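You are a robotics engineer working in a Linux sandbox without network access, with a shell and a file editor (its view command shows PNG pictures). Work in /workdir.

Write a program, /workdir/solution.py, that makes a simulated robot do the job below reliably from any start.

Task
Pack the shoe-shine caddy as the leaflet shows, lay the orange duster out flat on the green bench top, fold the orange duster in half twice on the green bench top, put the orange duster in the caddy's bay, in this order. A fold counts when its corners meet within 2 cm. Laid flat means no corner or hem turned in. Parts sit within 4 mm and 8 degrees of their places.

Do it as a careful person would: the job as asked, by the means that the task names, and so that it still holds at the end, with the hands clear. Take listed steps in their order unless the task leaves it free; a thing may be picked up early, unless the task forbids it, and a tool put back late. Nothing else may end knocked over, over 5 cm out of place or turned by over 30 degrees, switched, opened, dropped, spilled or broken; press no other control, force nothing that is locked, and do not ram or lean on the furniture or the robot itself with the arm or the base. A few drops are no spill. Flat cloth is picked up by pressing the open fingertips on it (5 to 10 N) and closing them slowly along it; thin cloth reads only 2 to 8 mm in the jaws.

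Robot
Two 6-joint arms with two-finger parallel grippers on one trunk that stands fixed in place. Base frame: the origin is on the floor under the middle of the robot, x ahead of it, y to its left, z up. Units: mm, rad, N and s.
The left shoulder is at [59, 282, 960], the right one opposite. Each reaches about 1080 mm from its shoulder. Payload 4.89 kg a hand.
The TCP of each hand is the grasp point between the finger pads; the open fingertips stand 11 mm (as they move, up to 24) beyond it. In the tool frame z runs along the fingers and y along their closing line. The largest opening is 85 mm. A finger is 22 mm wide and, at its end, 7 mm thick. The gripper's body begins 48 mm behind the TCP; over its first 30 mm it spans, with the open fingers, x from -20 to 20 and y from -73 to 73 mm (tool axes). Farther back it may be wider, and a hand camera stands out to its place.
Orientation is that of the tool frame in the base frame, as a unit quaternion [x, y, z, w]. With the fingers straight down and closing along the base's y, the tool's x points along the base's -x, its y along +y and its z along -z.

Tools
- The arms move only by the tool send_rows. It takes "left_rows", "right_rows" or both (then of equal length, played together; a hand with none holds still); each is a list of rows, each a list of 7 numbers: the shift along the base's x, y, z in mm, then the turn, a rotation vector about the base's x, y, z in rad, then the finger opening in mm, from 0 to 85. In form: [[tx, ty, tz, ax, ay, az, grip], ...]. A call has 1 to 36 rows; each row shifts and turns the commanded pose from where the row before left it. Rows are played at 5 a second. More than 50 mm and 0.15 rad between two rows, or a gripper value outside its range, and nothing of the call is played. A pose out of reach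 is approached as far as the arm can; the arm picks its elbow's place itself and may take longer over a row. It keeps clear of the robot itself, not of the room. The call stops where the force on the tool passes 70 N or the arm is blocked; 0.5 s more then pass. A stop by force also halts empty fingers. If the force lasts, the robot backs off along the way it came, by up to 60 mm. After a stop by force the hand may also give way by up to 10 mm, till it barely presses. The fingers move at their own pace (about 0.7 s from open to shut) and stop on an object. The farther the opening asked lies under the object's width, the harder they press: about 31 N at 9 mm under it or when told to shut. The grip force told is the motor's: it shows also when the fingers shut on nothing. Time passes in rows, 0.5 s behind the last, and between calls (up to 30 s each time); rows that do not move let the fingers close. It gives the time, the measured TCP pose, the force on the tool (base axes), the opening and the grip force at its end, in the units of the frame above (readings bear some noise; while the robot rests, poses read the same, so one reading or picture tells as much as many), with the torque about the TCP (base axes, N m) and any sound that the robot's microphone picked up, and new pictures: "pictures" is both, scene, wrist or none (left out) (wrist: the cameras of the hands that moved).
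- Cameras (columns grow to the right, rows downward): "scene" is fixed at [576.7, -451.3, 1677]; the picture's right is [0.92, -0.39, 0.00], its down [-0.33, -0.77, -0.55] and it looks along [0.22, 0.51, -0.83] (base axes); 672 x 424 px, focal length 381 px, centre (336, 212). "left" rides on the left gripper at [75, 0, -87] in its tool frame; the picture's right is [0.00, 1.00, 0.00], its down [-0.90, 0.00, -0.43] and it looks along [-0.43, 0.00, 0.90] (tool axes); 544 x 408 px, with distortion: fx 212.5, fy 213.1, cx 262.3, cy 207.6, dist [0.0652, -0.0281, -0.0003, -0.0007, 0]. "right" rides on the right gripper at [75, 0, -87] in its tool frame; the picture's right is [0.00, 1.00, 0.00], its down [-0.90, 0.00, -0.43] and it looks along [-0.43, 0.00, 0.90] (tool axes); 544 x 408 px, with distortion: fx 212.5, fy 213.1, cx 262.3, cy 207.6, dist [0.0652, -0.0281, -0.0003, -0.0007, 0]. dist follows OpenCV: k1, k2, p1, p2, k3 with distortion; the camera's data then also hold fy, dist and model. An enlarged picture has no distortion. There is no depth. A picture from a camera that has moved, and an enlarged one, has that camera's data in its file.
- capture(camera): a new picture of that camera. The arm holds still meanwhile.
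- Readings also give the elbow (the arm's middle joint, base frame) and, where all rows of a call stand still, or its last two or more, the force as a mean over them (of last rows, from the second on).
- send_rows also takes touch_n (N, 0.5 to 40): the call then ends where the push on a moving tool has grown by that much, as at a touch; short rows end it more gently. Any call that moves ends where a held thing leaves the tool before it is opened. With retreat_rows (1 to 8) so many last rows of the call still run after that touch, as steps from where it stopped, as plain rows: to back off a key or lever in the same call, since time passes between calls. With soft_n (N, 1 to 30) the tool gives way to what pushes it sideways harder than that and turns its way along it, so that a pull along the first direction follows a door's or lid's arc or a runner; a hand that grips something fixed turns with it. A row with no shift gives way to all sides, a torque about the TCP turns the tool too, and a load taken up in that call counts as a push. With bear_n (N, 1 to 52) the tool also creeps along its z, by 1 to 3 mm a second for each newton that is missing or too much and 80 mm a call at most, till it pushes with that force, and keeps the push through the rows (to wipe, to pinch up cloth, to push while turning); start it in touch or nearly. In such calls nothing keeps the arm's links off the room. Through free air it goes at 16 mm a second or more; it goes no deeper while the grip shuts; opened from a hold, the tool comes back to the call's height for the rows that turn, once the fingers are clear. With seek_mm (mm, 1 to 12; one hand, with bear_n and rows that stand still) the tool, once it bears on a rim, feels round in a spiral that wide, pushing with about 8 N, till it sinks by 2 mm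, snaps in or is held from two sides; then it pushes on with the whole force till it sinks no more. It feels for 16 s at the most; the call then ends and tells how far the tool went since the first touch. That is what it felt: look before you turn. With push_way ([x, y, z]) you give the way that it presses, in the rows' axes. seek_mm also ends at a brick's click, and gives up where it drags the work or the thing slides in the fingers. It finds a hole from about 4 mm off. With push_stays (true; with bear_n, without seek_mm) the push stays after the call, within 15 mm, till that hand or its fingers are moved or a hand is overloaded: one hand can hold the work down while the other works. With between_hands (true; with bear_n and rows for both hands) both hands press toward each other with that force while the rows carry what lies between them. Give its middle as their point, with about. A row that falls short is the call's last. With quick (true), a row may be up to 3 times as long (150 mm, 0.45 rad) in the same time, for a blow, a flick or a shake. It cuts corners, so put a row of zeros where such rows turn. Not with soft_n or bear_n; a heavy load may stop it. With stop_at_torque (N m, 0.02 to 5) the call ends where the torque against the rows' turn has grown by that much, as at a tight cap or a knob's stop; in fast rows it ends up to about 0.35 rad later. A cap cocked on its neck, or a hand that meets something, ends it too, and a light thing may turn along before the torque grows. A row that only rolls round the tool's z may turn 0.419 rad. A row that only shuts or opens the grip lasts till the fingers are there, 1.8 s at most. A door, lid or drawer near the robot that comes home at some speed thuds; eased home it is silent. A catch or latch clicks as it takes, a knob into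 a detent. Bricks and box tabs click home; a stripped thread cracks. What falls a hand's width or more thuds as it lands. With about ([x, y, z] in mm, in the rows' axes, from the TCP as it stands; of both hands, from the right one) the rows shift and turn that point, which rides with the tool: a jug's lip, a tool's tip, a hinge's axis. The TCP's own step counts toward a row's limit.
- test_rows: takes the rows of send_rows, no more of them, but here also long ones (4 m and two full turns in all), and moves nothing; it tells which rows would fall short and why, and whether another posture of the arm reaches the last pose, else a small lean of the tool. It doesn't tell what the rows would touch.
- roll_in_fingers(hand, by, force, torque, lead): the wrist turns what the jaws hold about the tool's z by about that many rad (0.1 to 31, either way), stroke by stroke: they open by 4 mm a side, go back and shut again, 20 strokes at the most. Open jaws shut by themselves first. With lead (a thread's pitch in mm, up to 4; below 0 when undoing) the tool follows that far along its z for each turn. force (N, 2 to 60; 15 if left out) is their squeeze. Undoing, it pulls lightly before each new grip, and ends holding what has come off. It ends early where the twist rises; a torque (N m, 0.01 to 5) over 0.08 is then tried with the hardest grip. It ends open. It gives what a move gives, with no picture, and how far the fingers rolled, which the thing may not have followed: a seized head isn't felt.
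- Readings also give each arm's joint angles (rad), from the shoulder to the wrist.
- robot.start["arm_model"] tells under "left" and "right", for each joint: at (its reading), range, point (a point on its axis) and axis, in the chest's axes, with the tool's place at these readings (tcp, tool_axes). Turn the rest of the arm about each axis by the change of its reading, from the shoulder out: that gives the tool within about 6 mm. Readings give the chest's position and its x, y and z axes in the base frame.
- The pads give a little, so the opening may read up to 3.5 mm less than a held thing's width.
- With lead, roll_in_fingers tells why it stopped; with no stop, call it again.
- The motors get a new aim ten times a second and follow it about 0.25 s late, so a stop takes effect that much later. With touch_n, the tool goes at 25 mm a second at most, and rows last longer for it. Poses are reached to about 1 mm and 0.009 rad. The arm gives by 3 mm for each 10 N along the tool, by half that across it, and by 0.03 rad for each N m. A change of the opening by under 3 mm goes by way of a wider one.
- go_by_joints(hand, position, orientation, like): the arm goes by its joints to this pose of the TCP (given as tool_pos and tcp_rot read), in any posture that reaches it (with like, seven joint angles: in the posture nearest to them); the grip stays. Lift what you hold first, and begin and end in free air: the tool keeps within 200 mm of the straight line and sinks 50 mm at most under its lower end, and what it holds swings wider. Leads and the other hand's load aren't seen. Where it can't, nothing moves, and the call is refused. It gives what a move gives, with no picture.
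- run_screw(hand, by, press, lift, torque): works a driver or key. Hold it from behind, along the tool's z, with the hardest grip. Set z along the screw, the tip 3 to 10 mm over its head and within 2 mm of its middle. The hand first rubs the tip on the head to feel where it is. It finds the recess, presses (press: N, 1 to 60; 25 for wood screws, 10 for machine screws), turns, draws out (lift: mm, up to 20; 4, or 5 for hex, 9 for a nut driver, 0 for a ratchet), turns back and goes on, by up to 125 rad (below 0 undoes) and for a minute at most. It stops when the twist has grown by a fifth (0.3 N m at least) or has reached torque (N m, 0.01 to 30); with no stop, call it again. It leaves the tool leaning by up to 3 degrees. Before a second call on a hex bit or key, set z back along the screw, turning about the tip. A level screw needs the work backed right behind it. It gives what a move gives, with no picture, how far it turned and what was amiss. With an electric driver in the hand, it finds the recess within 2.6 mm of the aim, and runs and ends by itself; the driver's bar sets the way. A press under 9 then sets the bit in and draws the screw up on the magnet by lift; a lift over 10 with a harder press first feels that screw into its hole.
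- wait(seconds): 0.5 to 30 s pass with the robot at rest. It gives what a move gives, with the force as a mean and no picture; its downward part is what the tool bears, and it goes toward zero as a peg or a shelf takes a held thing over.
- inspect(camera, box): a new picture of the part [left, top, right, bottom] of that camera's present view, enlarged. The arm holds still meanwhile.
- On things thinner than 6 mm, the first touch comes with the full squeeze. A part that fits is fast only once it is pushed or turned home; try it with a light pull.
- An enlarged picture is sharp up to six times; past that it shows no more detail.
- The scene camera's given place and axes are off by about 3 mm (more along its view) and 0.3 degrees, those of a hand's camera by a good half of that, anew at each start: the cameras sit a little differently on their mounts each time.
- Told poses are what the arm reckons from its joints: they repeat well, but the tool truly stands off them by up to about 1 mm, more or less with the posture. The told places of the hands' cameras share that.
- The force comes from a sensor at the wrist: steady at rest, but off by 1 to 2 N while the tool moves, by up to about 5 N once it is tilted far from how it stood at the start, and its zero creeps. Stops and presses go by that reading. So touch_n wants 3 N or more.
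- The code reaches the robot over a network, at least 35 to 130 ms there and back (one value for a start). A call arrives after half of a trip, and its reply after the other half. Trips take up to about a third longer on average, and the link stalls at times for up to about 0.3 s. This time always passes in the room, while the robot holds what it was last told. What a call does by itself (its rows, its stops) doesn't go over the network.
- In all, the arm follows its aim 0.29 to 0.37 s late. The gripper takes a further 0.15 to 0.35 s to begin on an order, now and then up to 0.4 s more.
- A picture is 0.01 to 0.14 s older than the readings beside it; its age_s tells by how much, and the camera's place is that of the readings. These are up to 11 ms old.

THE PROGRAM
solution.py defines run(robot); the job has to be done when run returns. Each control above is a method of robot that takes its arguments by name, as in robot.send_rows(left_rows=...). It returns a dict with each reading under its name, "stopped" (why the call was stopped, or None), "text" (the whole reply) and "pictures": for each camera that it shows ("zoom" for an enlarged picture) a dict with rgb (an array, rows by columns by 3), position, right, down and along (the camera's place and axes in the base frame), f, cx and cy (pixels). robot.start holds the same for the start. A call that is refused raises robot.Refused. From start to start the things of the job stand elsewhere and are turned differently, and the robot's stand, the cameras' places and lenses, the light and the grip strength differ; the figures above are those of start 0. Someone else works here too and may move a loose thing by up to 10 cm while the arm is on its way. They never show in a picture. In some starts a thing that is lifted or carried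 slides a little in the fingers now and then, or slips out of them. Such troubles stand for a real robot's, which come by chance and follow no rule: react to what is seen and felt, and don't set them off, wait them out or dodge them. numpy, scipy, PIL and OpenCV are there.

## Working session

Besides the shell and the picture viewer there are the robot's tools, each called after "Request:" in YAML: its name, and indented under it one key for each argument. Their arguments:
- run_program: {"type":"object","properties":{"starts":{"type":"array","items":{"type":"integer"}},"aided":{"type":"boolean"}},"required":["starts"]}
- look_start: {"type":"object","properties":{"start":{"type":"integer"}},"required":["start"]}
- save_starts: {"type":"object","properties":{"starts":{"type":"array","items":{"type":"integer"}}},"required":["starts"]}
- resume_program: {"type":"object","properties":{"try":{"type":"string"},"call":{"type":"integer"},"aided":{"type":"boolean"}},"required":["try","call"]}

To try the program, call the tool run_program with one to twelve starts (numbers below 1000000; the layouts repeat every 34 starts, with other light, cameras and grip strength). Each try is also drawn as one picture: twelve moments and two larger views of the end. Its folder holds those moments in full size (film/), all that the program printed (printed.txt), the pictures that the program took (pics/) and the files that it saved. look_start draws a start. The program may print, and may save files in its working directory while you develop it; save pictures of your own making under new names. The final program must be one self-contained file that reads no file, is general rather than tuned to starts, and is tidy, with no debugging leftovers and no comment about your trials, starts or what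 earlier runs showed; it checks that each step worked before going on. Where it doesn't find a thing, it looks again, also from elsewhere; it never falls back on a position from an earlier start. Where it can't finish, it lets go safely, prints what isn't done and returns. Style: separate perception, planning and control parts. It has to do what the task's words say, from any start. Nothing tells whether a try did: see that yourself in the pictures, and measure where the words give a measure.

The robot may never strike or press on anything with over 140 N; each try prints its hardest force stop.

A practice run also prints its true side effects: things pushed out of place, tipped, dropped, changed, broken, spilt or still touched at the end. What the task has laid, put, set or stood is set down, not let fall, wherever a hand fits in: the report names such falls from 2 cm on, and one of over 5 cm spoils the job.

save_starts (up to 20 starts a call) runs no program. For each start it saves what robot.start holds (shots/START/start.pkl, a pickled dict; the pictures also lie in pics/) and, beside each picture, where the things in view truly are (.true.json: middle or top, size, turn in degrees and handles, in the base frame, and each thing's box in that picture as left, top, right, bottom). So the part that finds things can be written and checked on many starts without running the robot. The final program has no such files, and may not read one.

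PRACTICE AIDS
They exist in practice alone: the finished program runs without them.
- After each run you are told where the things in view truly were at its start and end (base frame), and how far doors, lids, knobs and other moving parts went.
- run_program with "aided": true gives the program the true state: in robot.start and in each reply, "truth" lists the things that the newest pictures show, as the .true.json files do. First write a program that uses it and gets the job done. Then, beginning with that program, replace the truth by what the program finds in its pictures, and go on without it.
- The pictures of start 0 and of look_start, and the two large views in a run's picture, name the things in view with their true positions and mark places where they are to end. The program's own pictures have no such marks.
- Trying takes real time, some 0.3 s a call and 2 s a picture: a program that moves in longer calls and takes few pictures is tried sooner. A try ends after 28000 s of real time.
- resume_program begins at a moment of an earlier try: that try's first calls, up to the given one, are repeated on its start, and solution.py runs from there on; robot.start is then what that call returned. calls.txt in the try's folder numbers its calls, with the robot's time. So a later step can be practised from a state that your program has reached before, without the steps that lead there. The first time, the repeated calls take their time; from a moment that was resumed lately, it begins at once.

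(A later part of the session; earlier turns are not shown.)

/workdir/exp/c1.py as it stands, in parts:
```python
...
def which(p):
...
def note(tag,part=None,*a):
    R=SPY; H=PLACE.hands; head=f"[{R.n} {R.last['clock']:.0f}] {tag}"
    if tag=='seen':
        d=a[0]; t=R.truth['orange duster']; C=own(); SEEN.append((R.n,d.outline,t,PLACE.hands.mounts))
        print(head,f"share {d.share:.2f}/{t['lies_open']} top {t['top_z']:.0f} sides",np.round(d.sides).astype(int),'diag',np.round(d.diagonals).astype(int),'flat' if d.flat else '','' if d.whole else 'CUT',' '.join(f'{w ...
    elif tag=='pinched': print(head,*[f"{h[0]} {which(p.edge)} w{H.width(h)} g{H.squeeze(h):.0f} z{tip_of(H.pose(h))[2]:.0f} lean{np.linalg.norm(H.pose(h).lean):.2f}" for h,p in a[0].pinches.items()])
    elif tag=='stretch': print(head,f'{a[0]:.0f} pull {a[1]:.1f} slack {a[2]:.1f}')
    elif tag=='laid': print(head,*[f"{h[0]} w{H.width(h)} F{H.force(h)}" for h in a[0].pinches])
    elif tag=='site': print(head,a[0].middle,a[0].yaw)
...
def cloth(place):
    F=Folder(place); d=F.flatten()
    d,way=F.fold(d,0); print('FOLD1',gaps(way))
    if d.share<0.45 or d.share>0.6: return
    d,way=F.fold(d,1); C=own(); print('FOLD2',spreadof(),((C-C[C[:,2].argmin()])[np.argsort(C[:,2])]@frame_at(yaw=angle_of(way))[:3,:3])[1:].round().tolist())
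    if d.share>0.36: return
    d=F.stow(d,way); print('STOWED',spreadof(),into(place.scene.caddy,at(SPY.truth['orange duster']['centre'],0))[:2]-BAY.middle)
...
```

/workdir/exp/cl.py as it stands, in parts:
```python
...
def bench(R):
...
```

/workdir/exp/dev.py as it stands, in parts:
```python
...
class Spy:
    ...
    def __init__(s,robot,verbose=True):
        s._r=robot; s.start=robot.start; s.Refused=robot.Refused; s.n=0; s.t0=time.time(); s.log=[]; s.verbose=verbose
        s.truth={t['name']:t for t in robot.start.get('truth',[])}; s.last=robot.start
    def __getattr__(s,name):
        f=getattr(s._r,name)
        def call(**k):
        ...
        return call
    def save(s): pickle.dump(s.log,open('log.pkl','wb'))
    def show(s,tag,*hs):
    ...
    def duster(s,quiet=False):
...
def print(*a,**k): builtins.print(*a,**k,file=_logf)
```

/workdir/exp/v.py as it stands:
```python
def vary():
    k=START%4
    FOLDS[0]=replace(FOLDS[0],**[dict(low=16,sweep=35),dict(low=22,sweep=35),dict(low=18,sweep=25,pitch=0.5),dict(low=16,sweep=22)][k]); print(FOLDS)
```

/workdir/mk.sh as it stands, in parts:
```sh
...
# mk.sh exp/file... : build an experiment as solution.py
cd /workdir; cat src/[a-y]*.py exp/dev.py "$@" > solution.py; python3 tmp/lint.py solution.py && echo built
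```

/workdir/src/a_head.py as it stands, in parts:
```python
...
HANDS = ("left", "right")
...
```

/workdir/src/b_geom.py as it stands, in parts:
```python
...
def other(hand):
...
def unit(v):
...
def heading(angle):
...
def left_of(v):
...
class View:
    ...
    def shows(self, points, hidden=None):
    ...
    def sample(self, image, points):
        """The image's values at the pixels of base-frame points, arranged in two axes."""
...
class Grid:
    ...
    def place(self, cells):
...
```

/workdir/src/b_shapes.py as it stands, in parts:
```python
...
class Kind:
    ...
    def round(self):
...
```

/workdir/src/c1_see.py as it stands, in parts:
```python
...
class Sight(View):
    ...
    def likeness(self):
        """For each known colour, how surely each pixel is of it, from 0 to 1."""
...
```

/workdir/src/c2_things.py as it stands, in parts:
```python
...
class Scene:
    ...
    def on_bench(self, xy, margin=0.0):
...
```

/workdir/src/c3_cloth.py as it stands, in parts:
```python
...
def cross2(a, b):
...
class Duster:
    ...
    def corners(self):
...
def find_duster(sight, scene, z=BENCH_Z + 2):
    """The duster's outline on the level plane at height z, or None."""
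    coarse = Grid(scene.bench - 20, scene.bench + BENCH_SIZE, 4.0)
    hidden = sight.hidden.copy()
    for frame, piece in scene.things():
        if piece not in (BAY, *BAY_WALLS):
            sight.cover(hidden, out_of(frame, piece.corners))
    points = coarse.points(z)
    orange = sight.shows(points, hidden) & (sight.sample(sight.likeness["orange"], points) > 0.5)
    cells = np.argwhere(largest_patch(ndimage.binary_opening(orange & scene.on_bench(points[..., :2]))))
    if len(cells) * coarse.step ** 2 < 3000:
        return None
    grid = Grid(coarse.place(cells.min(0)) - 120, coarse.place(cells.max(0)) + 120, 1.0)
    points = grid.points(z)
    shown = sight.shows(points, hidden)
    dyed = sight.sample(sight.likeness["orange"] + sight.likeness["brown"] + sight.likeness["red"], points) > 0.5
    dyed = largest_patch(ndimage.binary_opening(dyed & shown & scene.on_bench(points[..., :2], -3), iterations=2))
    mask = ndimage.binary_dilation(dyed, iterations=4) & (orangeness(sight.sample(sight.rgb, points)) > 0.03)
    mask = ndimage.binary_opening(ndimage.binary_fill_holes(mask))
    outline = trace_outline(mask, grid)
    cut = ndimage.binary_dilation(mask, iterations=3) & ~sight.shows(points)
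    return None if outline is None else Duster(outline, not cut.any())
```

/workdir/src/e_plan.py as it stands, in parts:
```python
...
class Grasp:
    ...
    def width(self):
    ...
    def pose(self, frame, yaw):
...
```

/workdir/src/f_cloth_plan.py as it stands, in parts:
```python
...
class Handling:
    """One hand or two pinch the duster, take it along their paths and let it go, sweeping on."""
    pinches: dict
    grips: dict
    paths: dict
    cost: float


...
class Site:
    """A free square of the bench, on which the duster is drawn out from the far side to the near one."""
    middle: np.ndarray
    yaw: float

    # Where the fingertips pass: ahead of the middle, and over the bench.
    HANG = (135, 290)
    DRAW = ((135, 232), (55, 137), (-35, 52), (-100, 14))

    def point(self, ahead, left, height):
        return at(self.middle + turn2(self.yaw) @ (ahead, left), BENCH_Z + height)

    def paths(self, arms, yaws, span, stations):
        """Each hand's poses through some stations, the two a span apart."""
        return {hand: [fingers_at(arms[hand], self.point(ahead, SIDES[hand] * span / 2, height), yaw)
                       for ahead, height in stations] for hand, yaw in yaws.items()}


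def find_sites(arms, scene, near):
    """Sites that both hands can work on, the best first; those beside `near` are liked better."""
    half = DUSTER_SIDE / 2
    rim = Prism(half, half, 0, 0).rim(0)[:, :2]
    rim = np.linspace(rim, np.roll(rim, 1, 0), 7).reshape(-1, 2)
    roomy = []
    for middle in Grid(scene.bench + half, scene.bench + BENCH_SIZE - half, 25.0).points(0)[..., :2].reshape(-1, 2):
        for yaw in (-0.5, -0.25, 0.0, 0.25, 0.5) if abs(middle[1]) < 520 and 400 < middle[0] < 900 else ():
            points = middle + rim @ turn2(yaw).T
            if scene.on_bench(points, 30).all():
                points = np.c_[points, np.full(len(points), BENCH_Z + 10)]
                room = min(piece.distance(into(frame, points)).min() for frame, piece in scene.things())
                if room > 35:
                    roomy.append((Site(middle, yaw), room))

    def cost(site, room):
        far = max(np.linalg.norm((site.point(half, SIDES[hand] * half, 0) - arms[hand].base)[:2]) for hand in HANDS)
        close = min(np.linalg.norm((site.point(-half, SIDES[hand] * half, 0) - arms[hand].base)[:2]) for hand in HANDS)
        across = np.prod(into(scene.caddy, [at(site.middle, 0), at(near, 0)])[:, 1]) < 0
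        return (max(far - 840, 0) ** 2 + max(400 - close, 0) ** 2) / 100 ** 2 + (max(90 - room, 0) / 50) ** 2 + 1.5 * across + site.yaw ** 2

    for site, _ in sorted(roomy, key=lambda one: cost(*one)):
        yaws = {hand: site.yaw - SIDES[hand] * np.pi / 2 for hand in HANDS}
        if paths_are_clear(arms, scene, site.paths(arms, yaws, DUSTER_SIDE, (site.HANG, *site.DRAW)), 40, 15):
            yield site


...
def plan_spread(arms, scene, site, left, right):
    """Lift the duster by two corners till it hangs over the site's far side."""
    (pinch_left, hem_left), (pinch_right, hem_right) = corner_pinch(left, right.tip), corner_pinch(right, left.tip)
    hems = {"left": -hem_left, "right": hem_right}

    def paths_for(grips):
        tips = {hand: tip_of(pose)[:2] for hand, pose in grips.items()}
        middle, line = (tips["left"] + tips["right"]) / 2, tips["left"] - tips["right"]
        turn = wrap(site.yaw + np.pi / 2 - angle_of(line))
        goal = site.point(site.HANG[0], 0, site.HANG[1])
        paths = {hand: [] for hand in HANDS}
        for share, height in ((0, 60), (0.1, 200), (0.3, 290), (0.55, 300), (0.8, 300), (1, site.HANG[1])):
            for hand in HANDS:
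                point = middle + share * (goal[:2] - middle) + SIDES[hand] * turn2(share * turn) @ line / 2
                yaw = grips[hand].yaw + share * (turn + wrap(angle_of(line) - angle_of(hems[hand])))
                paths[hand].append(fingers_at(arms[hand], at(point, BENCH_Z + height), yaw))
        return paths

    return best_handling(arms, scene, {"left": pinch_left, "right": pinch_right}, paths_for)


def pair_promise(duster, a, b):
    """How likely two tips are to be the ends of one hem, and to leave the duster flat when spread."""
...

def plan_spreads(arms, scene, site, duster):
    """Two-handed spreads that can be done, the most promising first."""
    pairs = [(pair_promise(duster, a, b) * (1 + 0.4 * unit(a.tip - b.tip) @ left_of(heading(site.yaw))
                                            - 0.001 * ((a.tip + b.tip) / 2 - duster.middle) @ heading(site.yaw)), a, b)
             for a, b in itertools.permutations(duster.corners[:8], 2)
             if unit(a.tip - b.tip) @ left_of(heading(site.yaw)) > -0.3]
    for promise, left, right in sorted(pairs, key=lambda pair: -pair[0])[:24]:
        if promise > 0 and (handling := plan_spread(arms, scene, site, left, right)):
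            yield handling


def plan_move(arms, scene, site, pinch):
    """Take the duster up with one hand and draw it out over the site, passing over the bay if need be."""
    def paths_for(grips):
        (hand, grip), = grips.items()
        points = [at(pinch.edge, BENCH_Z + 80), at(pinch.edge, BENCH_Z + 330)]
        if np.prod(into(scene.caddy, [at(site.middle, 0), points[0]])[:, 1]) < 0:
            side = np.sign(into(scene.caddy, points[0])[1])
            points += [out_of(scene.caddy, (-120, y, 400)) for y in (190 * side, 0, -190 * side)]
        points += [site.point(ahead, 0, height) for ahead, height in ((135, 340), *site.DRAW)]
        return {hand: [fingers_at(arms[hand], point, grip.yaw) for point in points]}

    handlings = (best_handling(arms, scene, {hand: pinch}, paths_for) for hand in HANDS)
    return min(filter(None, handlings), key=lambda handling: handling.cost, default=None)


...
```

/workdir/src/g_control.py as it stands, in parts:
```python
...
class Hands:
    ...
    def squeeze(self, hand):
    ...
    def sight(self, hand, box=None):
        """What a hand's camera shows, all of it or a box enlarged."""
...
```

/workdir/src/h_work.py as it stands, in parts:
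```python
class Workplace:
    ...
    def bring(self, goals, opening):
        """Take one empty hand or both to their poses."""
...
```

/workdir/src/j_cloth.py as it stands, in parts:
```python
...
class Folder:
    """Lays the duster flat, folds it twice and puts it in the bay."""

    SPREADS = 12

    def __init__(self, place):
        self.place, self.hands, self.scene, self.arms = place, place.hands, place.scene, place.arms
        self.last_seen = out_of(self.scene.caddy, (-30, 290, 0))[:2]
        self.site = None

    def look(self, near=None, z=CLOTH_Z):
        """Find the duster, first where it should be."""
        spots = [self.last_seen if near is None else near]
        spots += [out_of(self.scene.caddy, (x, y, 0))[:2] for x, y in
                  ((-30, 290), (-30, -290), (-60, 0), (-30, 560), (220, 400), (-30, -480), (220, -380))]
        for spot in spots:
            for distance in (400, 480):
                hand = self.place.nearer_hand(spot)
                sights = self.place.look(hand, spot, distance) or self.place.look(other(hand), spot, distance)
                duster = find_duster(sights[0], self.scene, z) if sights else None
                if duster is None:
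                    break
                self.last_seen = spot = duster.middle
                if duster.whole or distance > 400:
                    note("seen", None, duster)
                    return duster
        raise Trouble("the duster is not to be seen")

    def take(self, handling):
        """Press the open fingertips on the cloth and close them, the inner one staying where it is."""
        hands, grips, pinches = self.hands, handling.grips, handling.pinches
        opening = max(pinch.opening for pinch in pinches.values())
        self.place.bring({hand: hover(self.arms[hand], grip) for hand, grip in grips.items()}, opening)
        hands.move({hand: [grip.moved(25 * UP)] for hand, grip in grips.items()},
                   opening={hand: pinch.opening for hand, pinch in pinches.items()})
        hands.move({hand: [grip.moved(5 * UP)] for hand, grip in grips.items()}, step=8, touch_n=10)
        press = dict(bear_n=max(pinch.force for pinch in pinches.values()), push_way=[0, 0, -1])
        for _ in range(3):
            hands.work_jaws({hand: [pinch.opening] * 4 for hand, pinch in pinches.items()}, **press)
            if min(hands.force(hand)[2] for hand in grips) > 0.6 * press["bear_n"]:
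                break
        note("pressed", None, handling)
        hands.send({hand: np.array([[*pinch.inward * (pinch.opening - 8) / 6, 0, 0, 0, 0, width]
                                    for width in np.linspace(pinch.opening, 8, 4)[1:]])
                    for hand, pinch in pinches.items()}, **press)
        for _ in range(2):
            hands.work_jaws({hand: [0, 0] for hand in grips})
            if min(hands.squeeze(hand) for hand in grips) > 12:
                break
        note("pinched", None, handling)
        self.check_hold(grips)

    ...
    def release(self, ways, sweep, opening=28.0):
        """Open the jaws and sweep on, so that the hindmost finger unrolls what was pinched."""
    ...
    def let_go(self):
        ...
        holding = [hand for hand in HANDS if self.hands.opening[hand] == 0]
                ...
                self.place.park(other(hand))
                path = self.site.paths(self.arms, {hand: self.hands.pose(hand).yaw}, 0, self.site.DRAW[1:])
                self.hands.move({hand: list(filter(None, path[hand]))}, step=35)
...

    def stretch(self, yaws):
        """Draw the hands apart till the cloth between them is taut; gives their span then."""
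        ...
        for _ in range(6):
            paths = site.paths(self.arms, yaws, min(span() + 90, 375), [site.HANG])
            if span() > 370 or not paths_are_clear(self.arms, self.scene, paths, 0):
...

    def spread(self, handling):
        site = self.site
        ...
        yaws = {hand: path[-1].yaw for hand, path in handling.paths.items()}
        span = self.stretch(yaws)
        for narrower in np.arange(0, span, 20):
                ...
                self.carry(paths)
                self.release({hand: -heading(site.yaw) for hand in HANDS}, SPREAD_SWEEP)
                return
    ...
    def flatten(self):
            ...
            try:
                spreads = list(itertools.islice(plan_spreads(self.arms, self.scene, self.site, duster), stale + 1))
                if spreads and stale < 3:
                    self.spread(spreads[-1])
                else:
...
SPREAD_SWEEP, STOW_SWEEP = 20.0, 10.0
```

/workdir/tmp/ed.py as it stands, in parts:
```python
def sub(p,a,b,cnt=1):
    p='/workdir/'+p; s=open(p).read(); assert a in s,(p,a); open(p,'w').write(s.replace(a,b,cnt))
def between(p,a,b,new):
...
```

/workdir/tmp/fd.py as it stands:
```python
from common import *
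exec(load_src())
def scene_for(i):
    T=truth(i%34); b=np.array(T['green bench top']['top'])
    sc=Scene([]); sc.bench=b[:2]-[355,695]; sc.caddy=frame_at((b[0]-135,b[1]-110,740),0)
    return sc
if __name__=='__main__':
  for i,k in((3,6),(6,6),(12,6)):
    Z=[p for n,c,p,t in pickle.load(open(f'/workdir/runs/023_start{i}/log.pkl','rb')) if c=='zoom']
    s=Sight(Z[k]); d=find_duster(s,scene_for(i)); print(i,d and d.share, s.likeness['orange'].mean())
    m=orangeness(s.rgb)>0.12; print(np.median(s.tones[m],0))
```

```bash
cd /workdir/tmp; sed -i "s#p='/workdir/'+p;#p='/workdir/'+p.replace('../','');#" ed.py; python3 - <<'E'
from ed import *
F='src/f_cloth_plan.py'; J='src/j_cloth.py'
sub('src/c3_cloth.py','''    orange = sight.shows(points, hidden) & (sight.sample(sight.likeness["orange"], points) > 0.5)
''','''    dye = sight.likeness["orange"] + sight.likeness["brown"] + sight.likeness["red"]
    orange = sight.shows(points, hidden) & (sight.sample(dye, points) > 0.5)
''')
sub('src/c3_cloth.py','''sight.sample(sight.likeness["orange"] + sight.likeness["brown"] + sight.likeness["red"], points) > 0.5''','''sight.sample(dye, points) > 0.5''')
sub(F,'take it along their paths and let it go, sweeping on.','take it along their paths.')
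sub(F,'One hand or two pinch the duster, take','One hand or two pinch the duster and take')
between(F,'''    """A free square of the bench, on which''','    def point(self','''    """A free square of the bench, on which the duster is drawn out."""
    middle: np.ndarray
    yaw: float

    # Where the fingertips pass as they draw it toward the robot or away: ahead of the middle, and over the bench.
    INWARD = ((175, 285), (95, 215), (15, 130), (-65, 55), (-125, 14))
    OUTWARD = tuple((20 - ahead, height) for ahead, height in INWARD)

''')
sub(F,"scene.on_bench(points, 30)","scene.on_bench(points, 40)")
sub(F,"(site.HANG, *site.DRAW)), 40, 15)","site.INWARD + site.OUTWARD), 40, 15)")
sub(F,'''till it hangs over the site's far side."""''','''till it hangs over the site; also gives the stations to draw it
    out by, so that the side which was up stays up."""''')
sub(F,'''"right": hem_right}
''','''"right": hem_right}
    draw = site.INWARD if cross2(pinch_left.inward + pinch_right.inward, left.tip - right.tip) > 0 else site.OUTWARD
''')
sub(F,"site.point(site.HANG[0], 0, site.HANG[1])","site.point(draw[0][0], 0, 0)")
sub(F,"(1, site.HANG[1])","(1, draw[0][1])")
sub(F,'''"right": pinch_right}, paths_for)''','''"right": pinch_right}, paths_for), draw''')
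between(F,'def plan_spreads(','def plan_move','''def plan_spreads(arms, scene, site, duster, drawn):
    """Two-handed spreads that can be done, the most promising first. The duster was last drawn along
    `drawn`; what trailed then is more likely a true hem than what was held."""
    def promise(a, b):
        trailing = np.clip((duster.middle - (a.tip + b.tip) / 2) @ drawn / 130, -1, 1)
        return pair_promise(duster, a, b) * (1 + 0.4 * unit(a.tip - b.tip) @ across) * 2.0 ** trailing

    across = left_of(heading(site.yaw))
    pairs = [(a, b) for a, b in itertools.permutations(duster.corners[:8], 2)
             if unit(a.tip - b.tip) @ across > -0.3 and promise(a, b) > 0]
    for left, right in sorted(pairs, key=lambda pair: -promise(*pair))[:24]:
        handling, draw = plan_spread(arms, scene, site, left, right)
        if handling:
            yield handling, draw


''')
sub(F,"((135, 340), *site.DRAW)]","((175, 360), *site.INWARD)]")
sub(J,"self.site.DRAW[1:])","self.site.INWARD[2:])")
sub(J,"def stretch(self, yaws):","def stretch(self, yaws, station):")
sub(J,"[site.HANG])","[station])")
sub(J,"def spread(self, handling):","def spread(self, handling, draw):")
sub(J,"self.stretch(yaws)","self.stretch(yaws, draw[0])")
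sub(J,"(site.HANG, *site.DRAW))","draw)")
sub(J,"self.release({hand: -heading(site.yaw) for hand in HANDS}, SPREAD_SWEEP)","""self.drawn = heading(site.yaw) * np.sign(draw[-1][0])
                self.release({hand: self.drawn for hand in HANDS}, SPREAD_SWEEP)""")
sub(J,"        self.site = None\n","        self.site = None\n        self.drawn = np.zeros(2)\n")
sub(J,"self.site, duster), stale + 1))","self.site, duster, self.drawn), 2))")
sub(J,"self.spread(spreads[-1])","self.spread(*spreads[-1 if stale == 2 else 0])")
sub(J,"if spreads and stale < 3:","if spreads and stale < 4:")
sub(J,"""        self.place.bring({hand: hover""","""        note("plan", None, handling)
        self.place.bring({hand: hover""")
sub(J,"(400, 480)","(420, 490)")
sub(J,"""sights = self.place.look(hand, spot, distance) or self.place.look(other(hand), spot, distance)""","""aim = spot + 0.1 * distance * unit(self.arms[hand].base[:2] - spot)
                sights = self.place.look(hand, aim, distance) or self.place.look(other(hand), aim, distance)""")
sub(J,"distance > 400","distance > 420")
sub(J,"SPREADS = 12","SPREADS = 8")
D='exp/dev.py'
sub(D,"s.last=r\n","s.last=r\n            s.hist.append((s.n,name,k,{a:b for a,b in r.items() if a!='pictures'}))\n")
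sub(D,"s.log=[];","s.log=[]; s.hist=[];")
sub(D,"open('log.pkl','wb'))","open('log.pkl','wb')); pickle.dump(s.hist,open('hist.pkl','wb'))")
sub(D,"[:230]","[:75]")
C='exp/c1.py'
between(C,"    elif tag=='pinched'","    elif tag=='laid'","""    elif tag=='plan': note.plan=' '.join(f"{h[0]}:{which(p.edge)}" for h,p in a[0].pinches.items())
    elif tag=='pinched': print(head,note.plan,*[f"w{H.width(h)} g{H.squeeze(h):.0f} lean{np.linalg.norm(H.pose(h).lean):.1f}" for h,p in a[0].pinches.items()])
""")
sub(C,""" sides",np.round(d.sides).astype(int),'diag',np.round(d.diagonals).astype(int)""","""",np.round(np.r_[d.sides,d.diagonals]).astype(int) if d.share>.8 or hasattr(note,'f') else ''""")
sub(C,"d=F.flatten()","d=F.flatten(); note.f=1")
E
python3 fd.py; python3 s1.py $(seq 0 9) > d1.txt & python3 s1.py $(seq 10 19) > d2.txt; wait; cat d1.txt d2.txt | cut -c1-130; cd ..; ./mk.sh exp/v.py exp/c1.py
```

```text
3 0.2631611918934125 0.028073741
[-0.22953236  0.65381837 -0.40853   ]
6 0.2459080664928369 0.03511169
[-0.17820454  0.66492987 -0.48750985]
12 0.2578599588947041 0.044104896
[-0.30690485  0.74927723 -0.5356009 ]
0 [980 200] site [  40. -350.] 0.5 f1 way [0.88 0.48] cost 1.1 f2 right [ 0.48 -0.88] 0.5 stow ['right'] 0.4 1s 0s
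1 [630   0] site [ 65. 450.] -0.25 f1 way [ 0.97 -0.25] cost 0.0 f2 left [0.25 0.97] 0.0 stow ['left'] 0.0 2s 1s
2 [930 100] site [ 15. 375.] -0.5 f1 way [ 0.88 -0.48] cost 0.8 f2 left [0.48 0.88] 0.0 stow ['left'] 0.0 1s 1s
3 [780  50] site [-10. 375.] -0.25 f1 way [ 0.97 -0.25] cost 0.0 f2 left [0.25 0.97] 0.0 stow ['left'] 0.0 1s 1s
4 [730 100] site [-10. 375.] -0.25 f1 way [ 0.97 -0.25] cost 0.0 f2 left [0.25 0.97] 0.0 stow ['left'] 0.0 1s 1s
5 [880  50] site [ 15. 375.] -0.5 f1 way [ 0.88 -0.48] cost 0.4 f2 left [0.48 0.88] 0.0 stow ['left'] 0.0 1s 1s
6 [580 150] site [ 40. 375.] -0.25 f1 way [ 0.97 -0.25] cost 0.0 f2 left [0.25 0.97] 0.0 stow ['left'] 0.0 1s 1s
7 [830  50] site [ 15. 375.] -0.5 f1 way [ 0.88 -0.48] cost 0.1 f2 left [0.48 0.88] 0.0 stow ['left'] 0.0 1s 1s
10 [830 100] site [ 15. 375.] -0.5 f1 way [ 0.88 -0.48] cost 0.3 f2 left [0.48 0.88] 0.0 stow ['left'] 0.0 1s 1s
11 [980   0] site [ 15. 375.] -0.5 f1 way [ 0.88 -0.48] cost 0.9 f2 left [0.48 0.88] 0.4 stow ['left'] 0.4 0s 0s
12 [580 150] site [ 40. 400.] -0.25 f1 way [ 0.97 -0.25] cost 0.0 f2 left [0.25 0.97] 0.0 stow ['left'] 0.0 2s 1s
13 [930 150] site [ 15. 375.] -0.5 f1 way [ 0.88 -0.48] cost 1.4 f2 left [0.48 0.88] 0.0 stow ['left'] 0.0 1s 0s
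14 [880 100] site [ 15. 375.] -0.5 f1 way [ 0.88 -0.48] cost 0.5 f2 left [0.48 0.88] 0.0 stow ['left'] 0.0 1s 1s
15 [930  50] site [ 15. 375.] -0.5 f1 way [ 0.88 -0.48] cost 0.6 f2 left [0.48 0.88] 0.0 stow ['left'] 0.0 1s 1s
16 [780  50] site [-10. 375.] -0.25 f1 way [ 0.97 -0.25] cost 0.0 f2 left [0.25 0.97] 0.0 stow ['left'] 0.0 1s 1s
17 [780 150] site [ 15. 375.] -0.5 f1 way [ 0.88 -0.48] cost 0.4 f2 left [0.48 0.88] 0.0 stow ['left'] 0.0 1s 1s
18 [930 100] site [ 15. 375.] -0.5 f1 way [ 0.88 -0.48] cost 0.8 f2 left [0.48 0.88] 0.0 stow ['left'] 0.0 1s 1s
19 [830 100] site [ 15. 375.] -0.5 f1 way [ 0.88 -0.48] cost 0.3 f2 left [0.48 0.88] 0.0 stow ['left'] 0.0 1s 1s
builtTraceback (most recent call last):
  File "/workdir/tmp/s1.py", line 14, in <module>
    out=f"{i} {(sc.bench+BENCH_SIZE/2).astype(int)} site {site.middle-sc.caddy[:2,3]} {site.yaw}"
                                                          ^^^^^^^^^^^
AttributeError: 'NoneType' object has no attribute 'middle'
```

Request:
run_program:
  starts: [1,2,3,4,5,6,7,12]
  aided: true

```text
start 1: the program ran to its end; ended at 435 s after 175 calls; force stops 0; side effects: none; picture: runs/024_start1/film.png
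truly, at the start (base frame, mm): black wax tin middle [677.0, -275.0, 753.0], turned 169.0 degrees; brown wax tin middle [339.0, -584.0, 753.0], turned 58.0 degrees; cream wax tin middle [659.0, -384.0, 753.0], turned 124.0 degrees; black dauber middle [540.0, -263.0, 768.0], turned -1.0 degrees; brown dauber middle [447.0, -262.0, 768.0], turned -107.0 degrees; cream dauber middle [614.0, -275.0, 768.0], turned 22.0 degrees; blue cream pot middle [555.0, -454.0, 763.0], turned -143.0 degrees; red cream pot middle [333.0, -419.0, 763.0], turned -132.0 degrees; black buffing brush middle [359.0, -297.0, 758.0], turned 46.0 degrees; brown buffing brush middle [423.0, -402.0, 758.0], turned 7.0 degrees; orange duster middle [448.0, 146.0, 758.0], its own corners [[555.0, 169.0, 784.0], [494.0, 78.0, 742.0], [459.0, 98.0, 761.0], [400.0, 259.0, 747.0]], 30% lying open; green bench top top [630.0, 0.0, 740.0], turned -90.0 degrees; caddy's bay top [402.0, -110.0, 752.0], turned -90.0 degrees; shoe-shine caddy middle [495.0, -110.0, 758.0], turned -90.0 degrees; leaflet middle [841.0, -80.0, 873.0], turned -87.0 degrees
truly, at the end (base frame, mm): black wax tin middle [677.0, -275.0, 753.0], turned 169.0 degrees; brown wax tin middle [339.0, -584.0, 753.0], turned 58.0 degrees; cream wax tin middle [659.0, -384.0, 753.0], turned 124.0 degrees; black dauber middle [540.0, -263.0, 768.0], turned -1.0 degrees; brown dauber middle [447.0, -262.0, 768.0], turned -107.0 degrees; cream dauber middle [614.0, -275.0, 768.0], turned 22.0 degrees; blue cream pot middle [555.0, -454.0, 763.0], turned -143.0 degrees; red cream pot middle [333.0, -419.0, 763.0], turned -132.0 degrees; black buffing brush middle [359.0, -297.0, 758.0], turned 46.0 degrees; brown buffing brush middle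 [423.0, -402.0, 758.0], turned 7.0 degrees; orange duster middle [480.0, 329.0, 752.0], its own corners [[436.0, 490.0, 741.0], [640.0, 327.0, 741.0], [515.0, 283.0, 768.0], [393.0, 265.0, 749.0]], 56% lying open; green bench top top [630.0, 0.0, 740.0], turned -90.0 degrees; caddy's bay top [402.0, -110.0, 752.0], turned -90.0 degrees

start 2: the program ran to its end; ended at 293 s after 118 calls; force stops 0; side effects: none; picture: runs/024_start2/film.png
truly, at the start (base frame, mm): black wax tin middle [794.0, -361.0, 753.0], turned -137.0 degrees; brown wax tin middle [656.0, -253.0, 753.0], turned -10.0 degrees; cream wax tin middle [1048.0, -280.0, 753.0], turned -107.0 degrees; black dauber middle [892.0, -260.0, 768.0], turned 122.0 degrees; brown dauber middle [695.0, -320.0, 768.0], turned 143.0 degrees; cream dauber middle [676.0, -435.0, 768.0], turned 160.0 degrees; blue cream pot middle [750.0, -489.0, 763.0], turned -116.0 degrees; red cream pot middle [625.0, -330.0, 763.0], turned 87.0 degrees; black buffing brush middle [774.0, -265.0, 758.0], turned 3.0 degrees; brown buffing brush middle [920.0, -412.0, 758.0], turned 37.0 degrees; orange duster middle [789.0, 240.0, 755.0], its own corners [[868.0, 308.0, 745.0], [863.0, 229.0, 741.0], [800.0, 120.0, 774.0], [672.0, 299.0, 745.0]], 37% lying open; green bench top top [930.0, 100.0, 740.0], turned -90.0 degrees; caddy's bay top [702.0, -10.0, 752.0], turned -90.0 degrees; shoe-shine caddy middle [795.0, -10.0, 758.0], turned -90.0 degrees
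truly, at the end (base frame, mm): black wax tin middle [794.0, -361.0, 753.0], turned -137.0 degrees; brown wax tin middle [656.0, -253.0, 753.0], turned -10.0 degrees; cream wax tin middle [1048.0, -280.0, 753.0], turned -107.0 degrees; black dauber middle [892.0, -260.0, 768.0], turned 122.0 degrees; brown dauber middle [695.0, -320.0, 768.0], turned 143.0 degrees; cream dauber middle [676.0, -435.0, 768.0], turned 160.0 degrees; blue cream pot middle [750.0, -489.0, 763.0], turned -116.0 degrees; red cream pot middle [625.0, -330.0, 763.0], turned 87.0 degrees; black buffing brush middle [774.0, -265.0, 758.0], turned 3.0 degrees; brown buffing brush middle [920.0, -412.0, 758.0], turned 37.0 degrees; orange duster middle [707.0, -27.0, 762.0], its own corners [[628.0, -53.0, 753.0], [649.0, 10.0, 776.0], [683.0, -93.0, 753.0], [659.0, -50.0, 783.0]], 23% lying open; green bench top top [930.0, 100.0, 740.0], turned -90.0 degrees; caddy's bay top [702.0, -10.0, 752.0], turned -90.0 degrees; shoe-shine caddy middle [795.0, -10.0, 758.0], turned -90.0 degrees

start 3: the program ran to its end; ended at 281 s after 114 calls; force stops 0; side effects: none; picture: runs/024_start3/film.png
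truly, at the start (base frame, mm): black wax tin middle [530.0, -331.0, 753.0], turned -113.0 degrees; brown wax tin middle [490.0, -243.0, 753.0], turned -152.0 degrees; cream wax tin middle [780.0, -351.0, 753.0], turned -39.0 degrees; black dauber middle [510.0, -400.0, 768.0], turned -33.0 degrees; brown dauber middle [599.0, -345.0, 768.0], turned 76.0 degrees; cream dauber middle [649.0, -280.0, 768.0], turned -24.0 degrees; blue cream pot middle [874.0, -359.0, 763.0], turned 9.0 degrees; red cream pot middle [531.0, -493.0, 763.0], turned 97.0 degrees; black buffing brush middle [811.0, -261.0, 758.0], turned 173.0 degrees; brown buffing brush middle [662.0, -496.0, 758.0], turned 102.0 degrees; orange duster middle [575.0, 273.0, 760.0], its own corners [[664.0, 312.0, 752.0], [645.0, 230.0, 742.0], [611.0, 241.0, 766.0], [478.0, 357.0, 741.0]], 28% lying open; green bench top top [780.0, 50.0, 740.0], turned -90.0 degrees; caddy's bay top [552.0, -60.0, 752.0], turned -90.0 degrees; shoe-shine caddy middle [645.0, -60.0, 758.0], turned -90.0 degrees
truly, at the end (base frame, mm): black wax tin middle [530.0, -331.0, 753.0], turned -113.0 degrees; brown wax tin middle [490.0, -243.0, 753.0], turned -152.0 degrees; cream wax tin middle [780.0, -351.0, 753.0], turned -39.0 degrees; black dauber middle [510.0, -400.0, 768.0], turned -33.0 degrees; brown dauber middle [599.0, -345.0, 768.0], turned 76.0 degrees; cream dauber middle [649.0, -280.0, 768.0], turned -24.0 degrees; blue cream pot middle [874.0, -359.0, 763.0], turned 9.0 degrees; red cream pot middle [531.0, -493.0, 763.0], turned 97.0 degrees; black buffing brush middle [811.0, -261.0, 758.0], turned 173.0 degrees; brown buffing brush middle [662.0, -496.0, 758.0], turned 102.0 degrees; orange duster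 middle [531.0, -14.0, 768.0], its own corners [[562.0, 66.0, 779.0], [624.0, -87.0, 753.0], [449.0, 75.0, 799.0], [511.0, 103.0, 741.0]], 34% lying open; green bench top top [780.0, 50.0, 740.0], turned -90.0 degrees; caddy's bay top [552.0, -60.0, 752.0], turned -90.0 degrees; shoe-shine caddy middle [645.0, -60.0, 758.0], turned -90.0 degrees

start 4: the program ran to its end; ended at 455 s after 180 calls; force stops 0; side effects: none; picture: runs/024_start4/film.png
truly, at the start (base frame, mm): black wax tin middle [537.0, -234.0, 753.0], turned -76.0 degrees; brown wax tin middle [432.0, -182.0, 753.0], turned -95.0 degrees; cream wax tin middle [706.0, -188.0, 753.0], turned -79.0 degrees; black dauber middle [473.0, -276.0, 768.0], turned 114.0 degrees; brown dauber middle [429.0, -257.0, 768.0], turned 0.0 degrees; cream dauber middle [871.0, -229.0, 768.0], turned 145.0 degrees; blue cream pot middle [538.0, -308.0, 763.0], turned 33.0 degrees; red cream pot middle [456.0, -363.0, 763.0], turned -6.0 degrees; black buffing brush middle [798.0, -309.0, 758.0], turned -176.0 degrees; brown buffing brush middle [572.0, -427.0, 758.0], turned 36.0 degrees; orange duster middle [626.0, 339.0, 758.0], its own corners [[654.0, 450.0, 741.0], [696.0, 309.0, 748.0], [659.0, 290.0, 766.0], [533.0, 413.0, 746.0]], 30% lying open; green bench top top [730.0, 100.0, 740.0], turned -90.0 degrees; caddy's bay top [502.0, -10.0, 752.0], turned -90.0 degrees; shoe-shine caddy middle [595.0, -10.0, 758.0], turned -90.0 degrees
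truly, at the end (base frame, mm): black wax tin middle [537.0, -234.0, 753.0], turned -76.0 degrees; brown wax tin middle [432.0, -182.0, 753.0], turned -95.0 degrees; cream wax tin middle [706.0, -188.0, 753.0], turned -79.0 degrees; black dauber middle [473.0, -276.0, 768.0], turned 114.0 degrees; brown dauber middle [429.0, -257.0, 768.0], turned 0.0 degrees; cream dauber middle [871.0, -229.0, 768.0], turned 145.0 degrees; blue cream pot middle [538.0, -308.0, 763.0], turned 33.0 degrees; red cream pot middle [456.0, -363.0, 763.0], turned -6.0 degrees; black buffing brush middle [798.0, -309.0, 758.0], turned -176.0 degrees; brown buffing brush middle [572.0, -427.0, 758.0], turned 36.0 degrees; orange duster middle [549.0, 376.0, 743.0], its own corners [[708.0, 483.0, 750.0], [492.0, 524.0, 742.0], [430.0, 267.0, 741.0], [631.0, 243.0, 741.0]], 86% lying open; green bench top top [730.0, 100.0, 740.0], turned -90.0 degrees; caddy's bay top [502.0, -10.0, 752.0], turned -90.0 degrees

start 5: the program ran to its end; ended at 430 s after 177 calls; force stops 0; side effects: none; picture: runs/024_start5/film.png
truly, at the start (base frame, mm): black wax tin middle [740.0, -289.0, 753.0], turned 111.0 degrees; brown wax tin middle [632.0, -232.0, 753.0], turned 25.0 degrees; cream wax tin middle [612.0, -493.0, 753.0], turned 99.0 degrees; black dauber middle [674.0, -336.0, 768.0], turned 60.0 degrees; brown dauber middle [764.0, -492.0, 768.0], turned -91.0 degrees; cream dauber middle [735.0, -379.0, 768.0], turned -154.0 degrees; blue cream pot middle [852.0, -232.0, 763.0], turned 149.0 degrees; red cream pot middle [542.0, -401.0, 763.0], turned -84.0 degrees; black buffing brush middle [618.0, -370.0, 758.0], turned -85.0 degrees; brown buffing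 brush middle [945.0, -427.0, 758.0], turned 100.0 degrees; orange duster middle [729.0, 315.0, 752.0], its own corners [[827.0, 405.0, 741.0], [786.0, 268.0, 741.0], [663.0, 199.0, 750.0], [670.0, 431.0, 745.0]], 44% lying open; green bench top top [880.0, 50.0, 740.0], turned -90.0 degrees; caddy's bay top [652.0, -60.0, 752.0], turned -90.0 degrees; shoe-shine caddy middle [745.0, -60.0, 758.0], turned -90.0 degrees
truly, at the end (base frame, mm): black wax tin middle [740.0, -289.0, 753.0], turned 111.0 degrees; brown wax tin middle [632.0, -232.0, 753.0], turned 25.0 degrees; cream wax tin middle [612.0, -493.0, 753.0], turned 99.0 degrees; black dauber middle [674.0, -336.0, 768.0], turned 60.0 degrees; brown dauber middle [764.0, -492.0, 768.0], turned -91.0 degrees; cream dauber middle [735.0, -379.0, 768.0], turned -154.0 degrees; blue cream pot middle [852.0, -232.0, 763.0], turned 149.0 degrees; red cream pot middle [542.0, -401.0, 763.0], turned -84.0 degrees; black buffing brush middle [618.0, -370.0, 758.0], turned -85.0 degrees; brown buffing brush middle [945.0, -427.0, 758.0], turned 100.0 degrees; orange duster middle [742.0, 325.0, 742.0], its own corners [[926.0, 382.0, 747.0], [788.0, 168.0, 765.0], [556.0, 267.0, 741.0], [690.0, 504.0, 741.0]], 96% lying open; green bench top top [880.0, 50.0, 740.0], turned -90.0 degrees; caddy's bay top [652.0, -60.0, 752.0], turned -90.0 degrees

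start 6: the program ran to its end; ended at 440 s after 167 calls; force stops 0; side effects: none; picture: runs/024_start6/film.png
truly, at the start (base frame, mm): black wax tin middle [541.0, -407.0, 753.0], turned 0.0 degrees; brown wax tin middle [321.0, -197.0, 753.0], turned -96.0 degrees; cream wax tin middle [453.0, -200.0, 753.0], turned 91.0 degrees; black dauber middle [378.0, -348.0, 768.0], turned -117.0 degrees; brown dauber middle [462.0, -143.0, 768.0], turned 77.0 degrees; cream dauber middle [436.0, -319.0, 768.0], turned -95.0 degrees; red cream pot middle [378.0, -288.0, 763.0], turned 116.0 degrees; black buffing brush middle [673.0, -194.0, 758.0], turned -9.0 degrees; brown buffing brush middle [601.0, -296.0, 758.0], turned 10.0 degrees; orange duster middle [396.0, 398.0, 759.0], its own corners [[453.0, 488.0, 749.0], [436.0, 341.0, 742.0], [419.0, 346.0, 741.0], [330.0, 493.0, 741.0]], 26% lying open; green bench top top [580.0, 150.0, 740.0], turned -90.0 degrees; caddy's bay top [352.0, 40.0, 752.0], turned -90.0 degrees; leaflet middle [798.0, 157.0, 873.0], turned -91.0 degrees; shoe-shine caddy middle [445.0, 40.0, 758.0], turned -90.0 degrees
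truly, at the end (base frame, mm): black wax tin middle [541.0, -407.0, 753.0], turned 0.0 degrees; brown wax tin middle [321.0, -197.0, 753.0], turned -96.0 degrees; cream wax tin middle [453.0, -200.0, 753.0], turned 91.0 degrees; black dauber middle [378.0, -348.0, 768.0], turned -117.0 degrees; brown dauber middle [462.0, -143.0, 768.0], turned 77.0 degrees; cream dauber middle [436.0, -319.0, 768.0], turned -95.0 degrees; blue cream pot middle [248.0, -230.0, 763.0], turned 117.0 degrees; red cream pot middle [378.0, -288.0, 763.0], turned 116.0 degrees; black buffing brush middle [673.0, -194.0, 758.0], turned -9.0 degrees; brown buffing brush middle [601.0, -296.0, 758.0], turned 10.0 degrees; orange duster middle [559.0, 410.0, 742.0], its own corners [[649.0, 240.0, 741.0], [707.0, 504.0, 743.0], [501.0, 570.0, 741.0], [421.0, 309.0, 741.0]], 90% lying open; green bench top top [580.0, 150.0, 740.0], turned -90.0 degrees; caddy's bay top [352.0, 40.0, 752.0], turned -90.0 degrees

start 7: the program ran to its end; ended at 452 s after 184 calls; force stops 0; side effects: none; picture: runs/024_start7/film.png
truly, at the start (base frame, mm): black wax tin middle [837.0, -463.0, 753.0], turned -159.0 degrees; brown wax tin middle [562.0, -348.0, 753.0], turned -112.0 degrees; cream wax tin middle [734.0, -258.0, 753.0], turned 116.0 degrees; black dauber middle [832.0, -368.0, 768.0], turned 126.0 degrees; brown dauber middle [544.0, -481.0, 768.0], turned -160.0 degrees; cream dauber middle [617.0, -239.0, 768.0], turned 125.0 degrees; blue cream pot middle [700.0, -456.0, 763.0], turned 93.0 degrees; red cream pot middle [538.0, -425.0, 763.0], turned 82.0 degrees; black buffing brush middle [820.0, -282.0, 758.0], turned -72.0 degrees; brown buffing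 brush middle [895.0, -339.0, 758.0], turned -90.0 degrees; orange duster middle [666.0, 179.0, 759.0], its own corners [[754.0, 207.0, 745.0], [728.0, 145.0, 742.0], [691.0, 134.0, 754.0], [583.0, 270.0, 750.0]], 30% lying open; green bench top top [830.0, 50.0, 740.0], turned -90.0 degrees; caddy's bay top [602.0, -60.0, 752.0], turned -90.0 degrees; shoe-shine caddy middle [695.0, -60.0, 758.0], turned -90.0 degrees
truly, at the end (base frame, mm): black wax tin middle [837.0, -463.0, 753.0], turned -159.0 degrees; brown wax tin middle [562.0, -348.0, 753.0], turned -112.0 degrees; cream wax tin middle [734.0, -258.0, 753.0], turned 116.0 degrees; black dauber middle [832.0, -368.0, 768.0], turned 126.0 degrees; brown dauber middle [544.0, -481.0, 768.0], turned -160.0 degrees; cream dauber middle [617.0, -239.0, 768.0], turned 125.0 degrees; blue cream pot middle [700.0, -456.0, 763.0], turned 93.0 degrees; red cream pot middle [538.0, -425.0, 763.0], turned 82.0 degrees; black buffing brush middle [820.0, -282.0, 758.0], turned -72.0 degrees; brown buffing brush middle [895.0, -339.0, 758.0], turned -90.0 degrees; orange duster middle [683.0, 342.0, 743.0], its own corners [[539.0, 272.0, 741.0], [702.0, 174.0, 741.0], [838.0, 415.0, 741.0], [670.0, 503.0, 741.0]], 81% lying open; green bench top top [830.0, 50.0, 740.0], turned -90.0 degrees; caddy's bay top [602.0, -60.0, 752.0], turned -90.0 degrees

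start 12: the program ran to its end; ended at 389 s after 149 calls; force stops 0; side effects: none; picture: runs/024_start12/film.png
truly, at the start (base frame, mm): black wax tin middle [332.0, -399.0, 753.0], turned -104.0 degrees; brown wax tin middle [268.0, -126.0, 753.0], turned -80.0 degrees; cream wax tin middle [596.0, -141.0, 753.0], turned -119.0 degrees; black dauber middle [486.0, -151.0, 768.0], turned -153.0 degrees; brown dauber middle [348.0, -202.0, 768.0], turned 145.0 degrees; cream dauber middle [632.0, -305.0, 768.0], turned 1.0 degrees; blue cream pot middle [348.0, -285.0, 763.0], turned -167.0 degrees; red cream pot middle [381.0, -117.0, 763.0], turned 1.0 degrees; black buffing brush middle [474.0, -370.0, 758.0], turned -23.0 degrees; brown buffing brush middle [497.0, -267.0, 758.0], turned -23.0 degrees; orange duster middle [383.0, 338.0, 761.0], its own corners [[453.0, 398.0, 754.0], [470.0, 318.0, 742.0], [431.0, 307.0, 741.0], [271.0, 383.0, 747.0]], 26% lying open; green bench top top [580.0, 150.0, 740.0], turned -90.0 degrees; caddy's bay top [352.0, 40.0, 752.0], turned -90.0 degrees; leaflet middle [773.0, 134.0, 873.0], turned -87.0 degrees; shoe-shine caddy middle [445.0, 40.0, 758.0], turned -90.0 degrees
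truly, at the end (base frame, mm): black wax tin middle [332.0, -399.0, 753.0], turned -104.0 degrees; brown wax tin middle [268.0, -126.0, 753.0], turned -80.0 degrees; cream wax tin middle [596.0, -141.0, 753.0], turned -119.0 degrees; black dauber middle [486.0, -151.0, 768.0], turned -153.0 degrees; brown dauber middle [348.0, -202.0, 768.0], turned 145.0 degrees; cream dauber middle [632.0, -305.0, 768.0], turned 1.0 degrees; blue cream pot middle [348.0, -285.0, 763.0], turned -167.0 degrees; red cream pot middle [381.0, -117.0, 763.0], turned 1.0 degrees; black buffing brush middle [474.0, -370.0, 758.0], turned -23.0 degrees; brown buffing brush middle [497.0, -267.0, 758.0], turned -23.0 degrees; orange duster middle [464.0, 446.0, 743.0], its own corners [[630.0, 549.0, 746.0], [555.0, 298.0, 754.0], [311.0, 340.0, 741.0], [369.0, 607.0, 741.0]], 95% lying open; green bench top top [580.0, 150.0, 740.0], turned -90.0 degrees; caddy's bay top [352.0, 40.0, 752.0], turned -90.0 degrees
```

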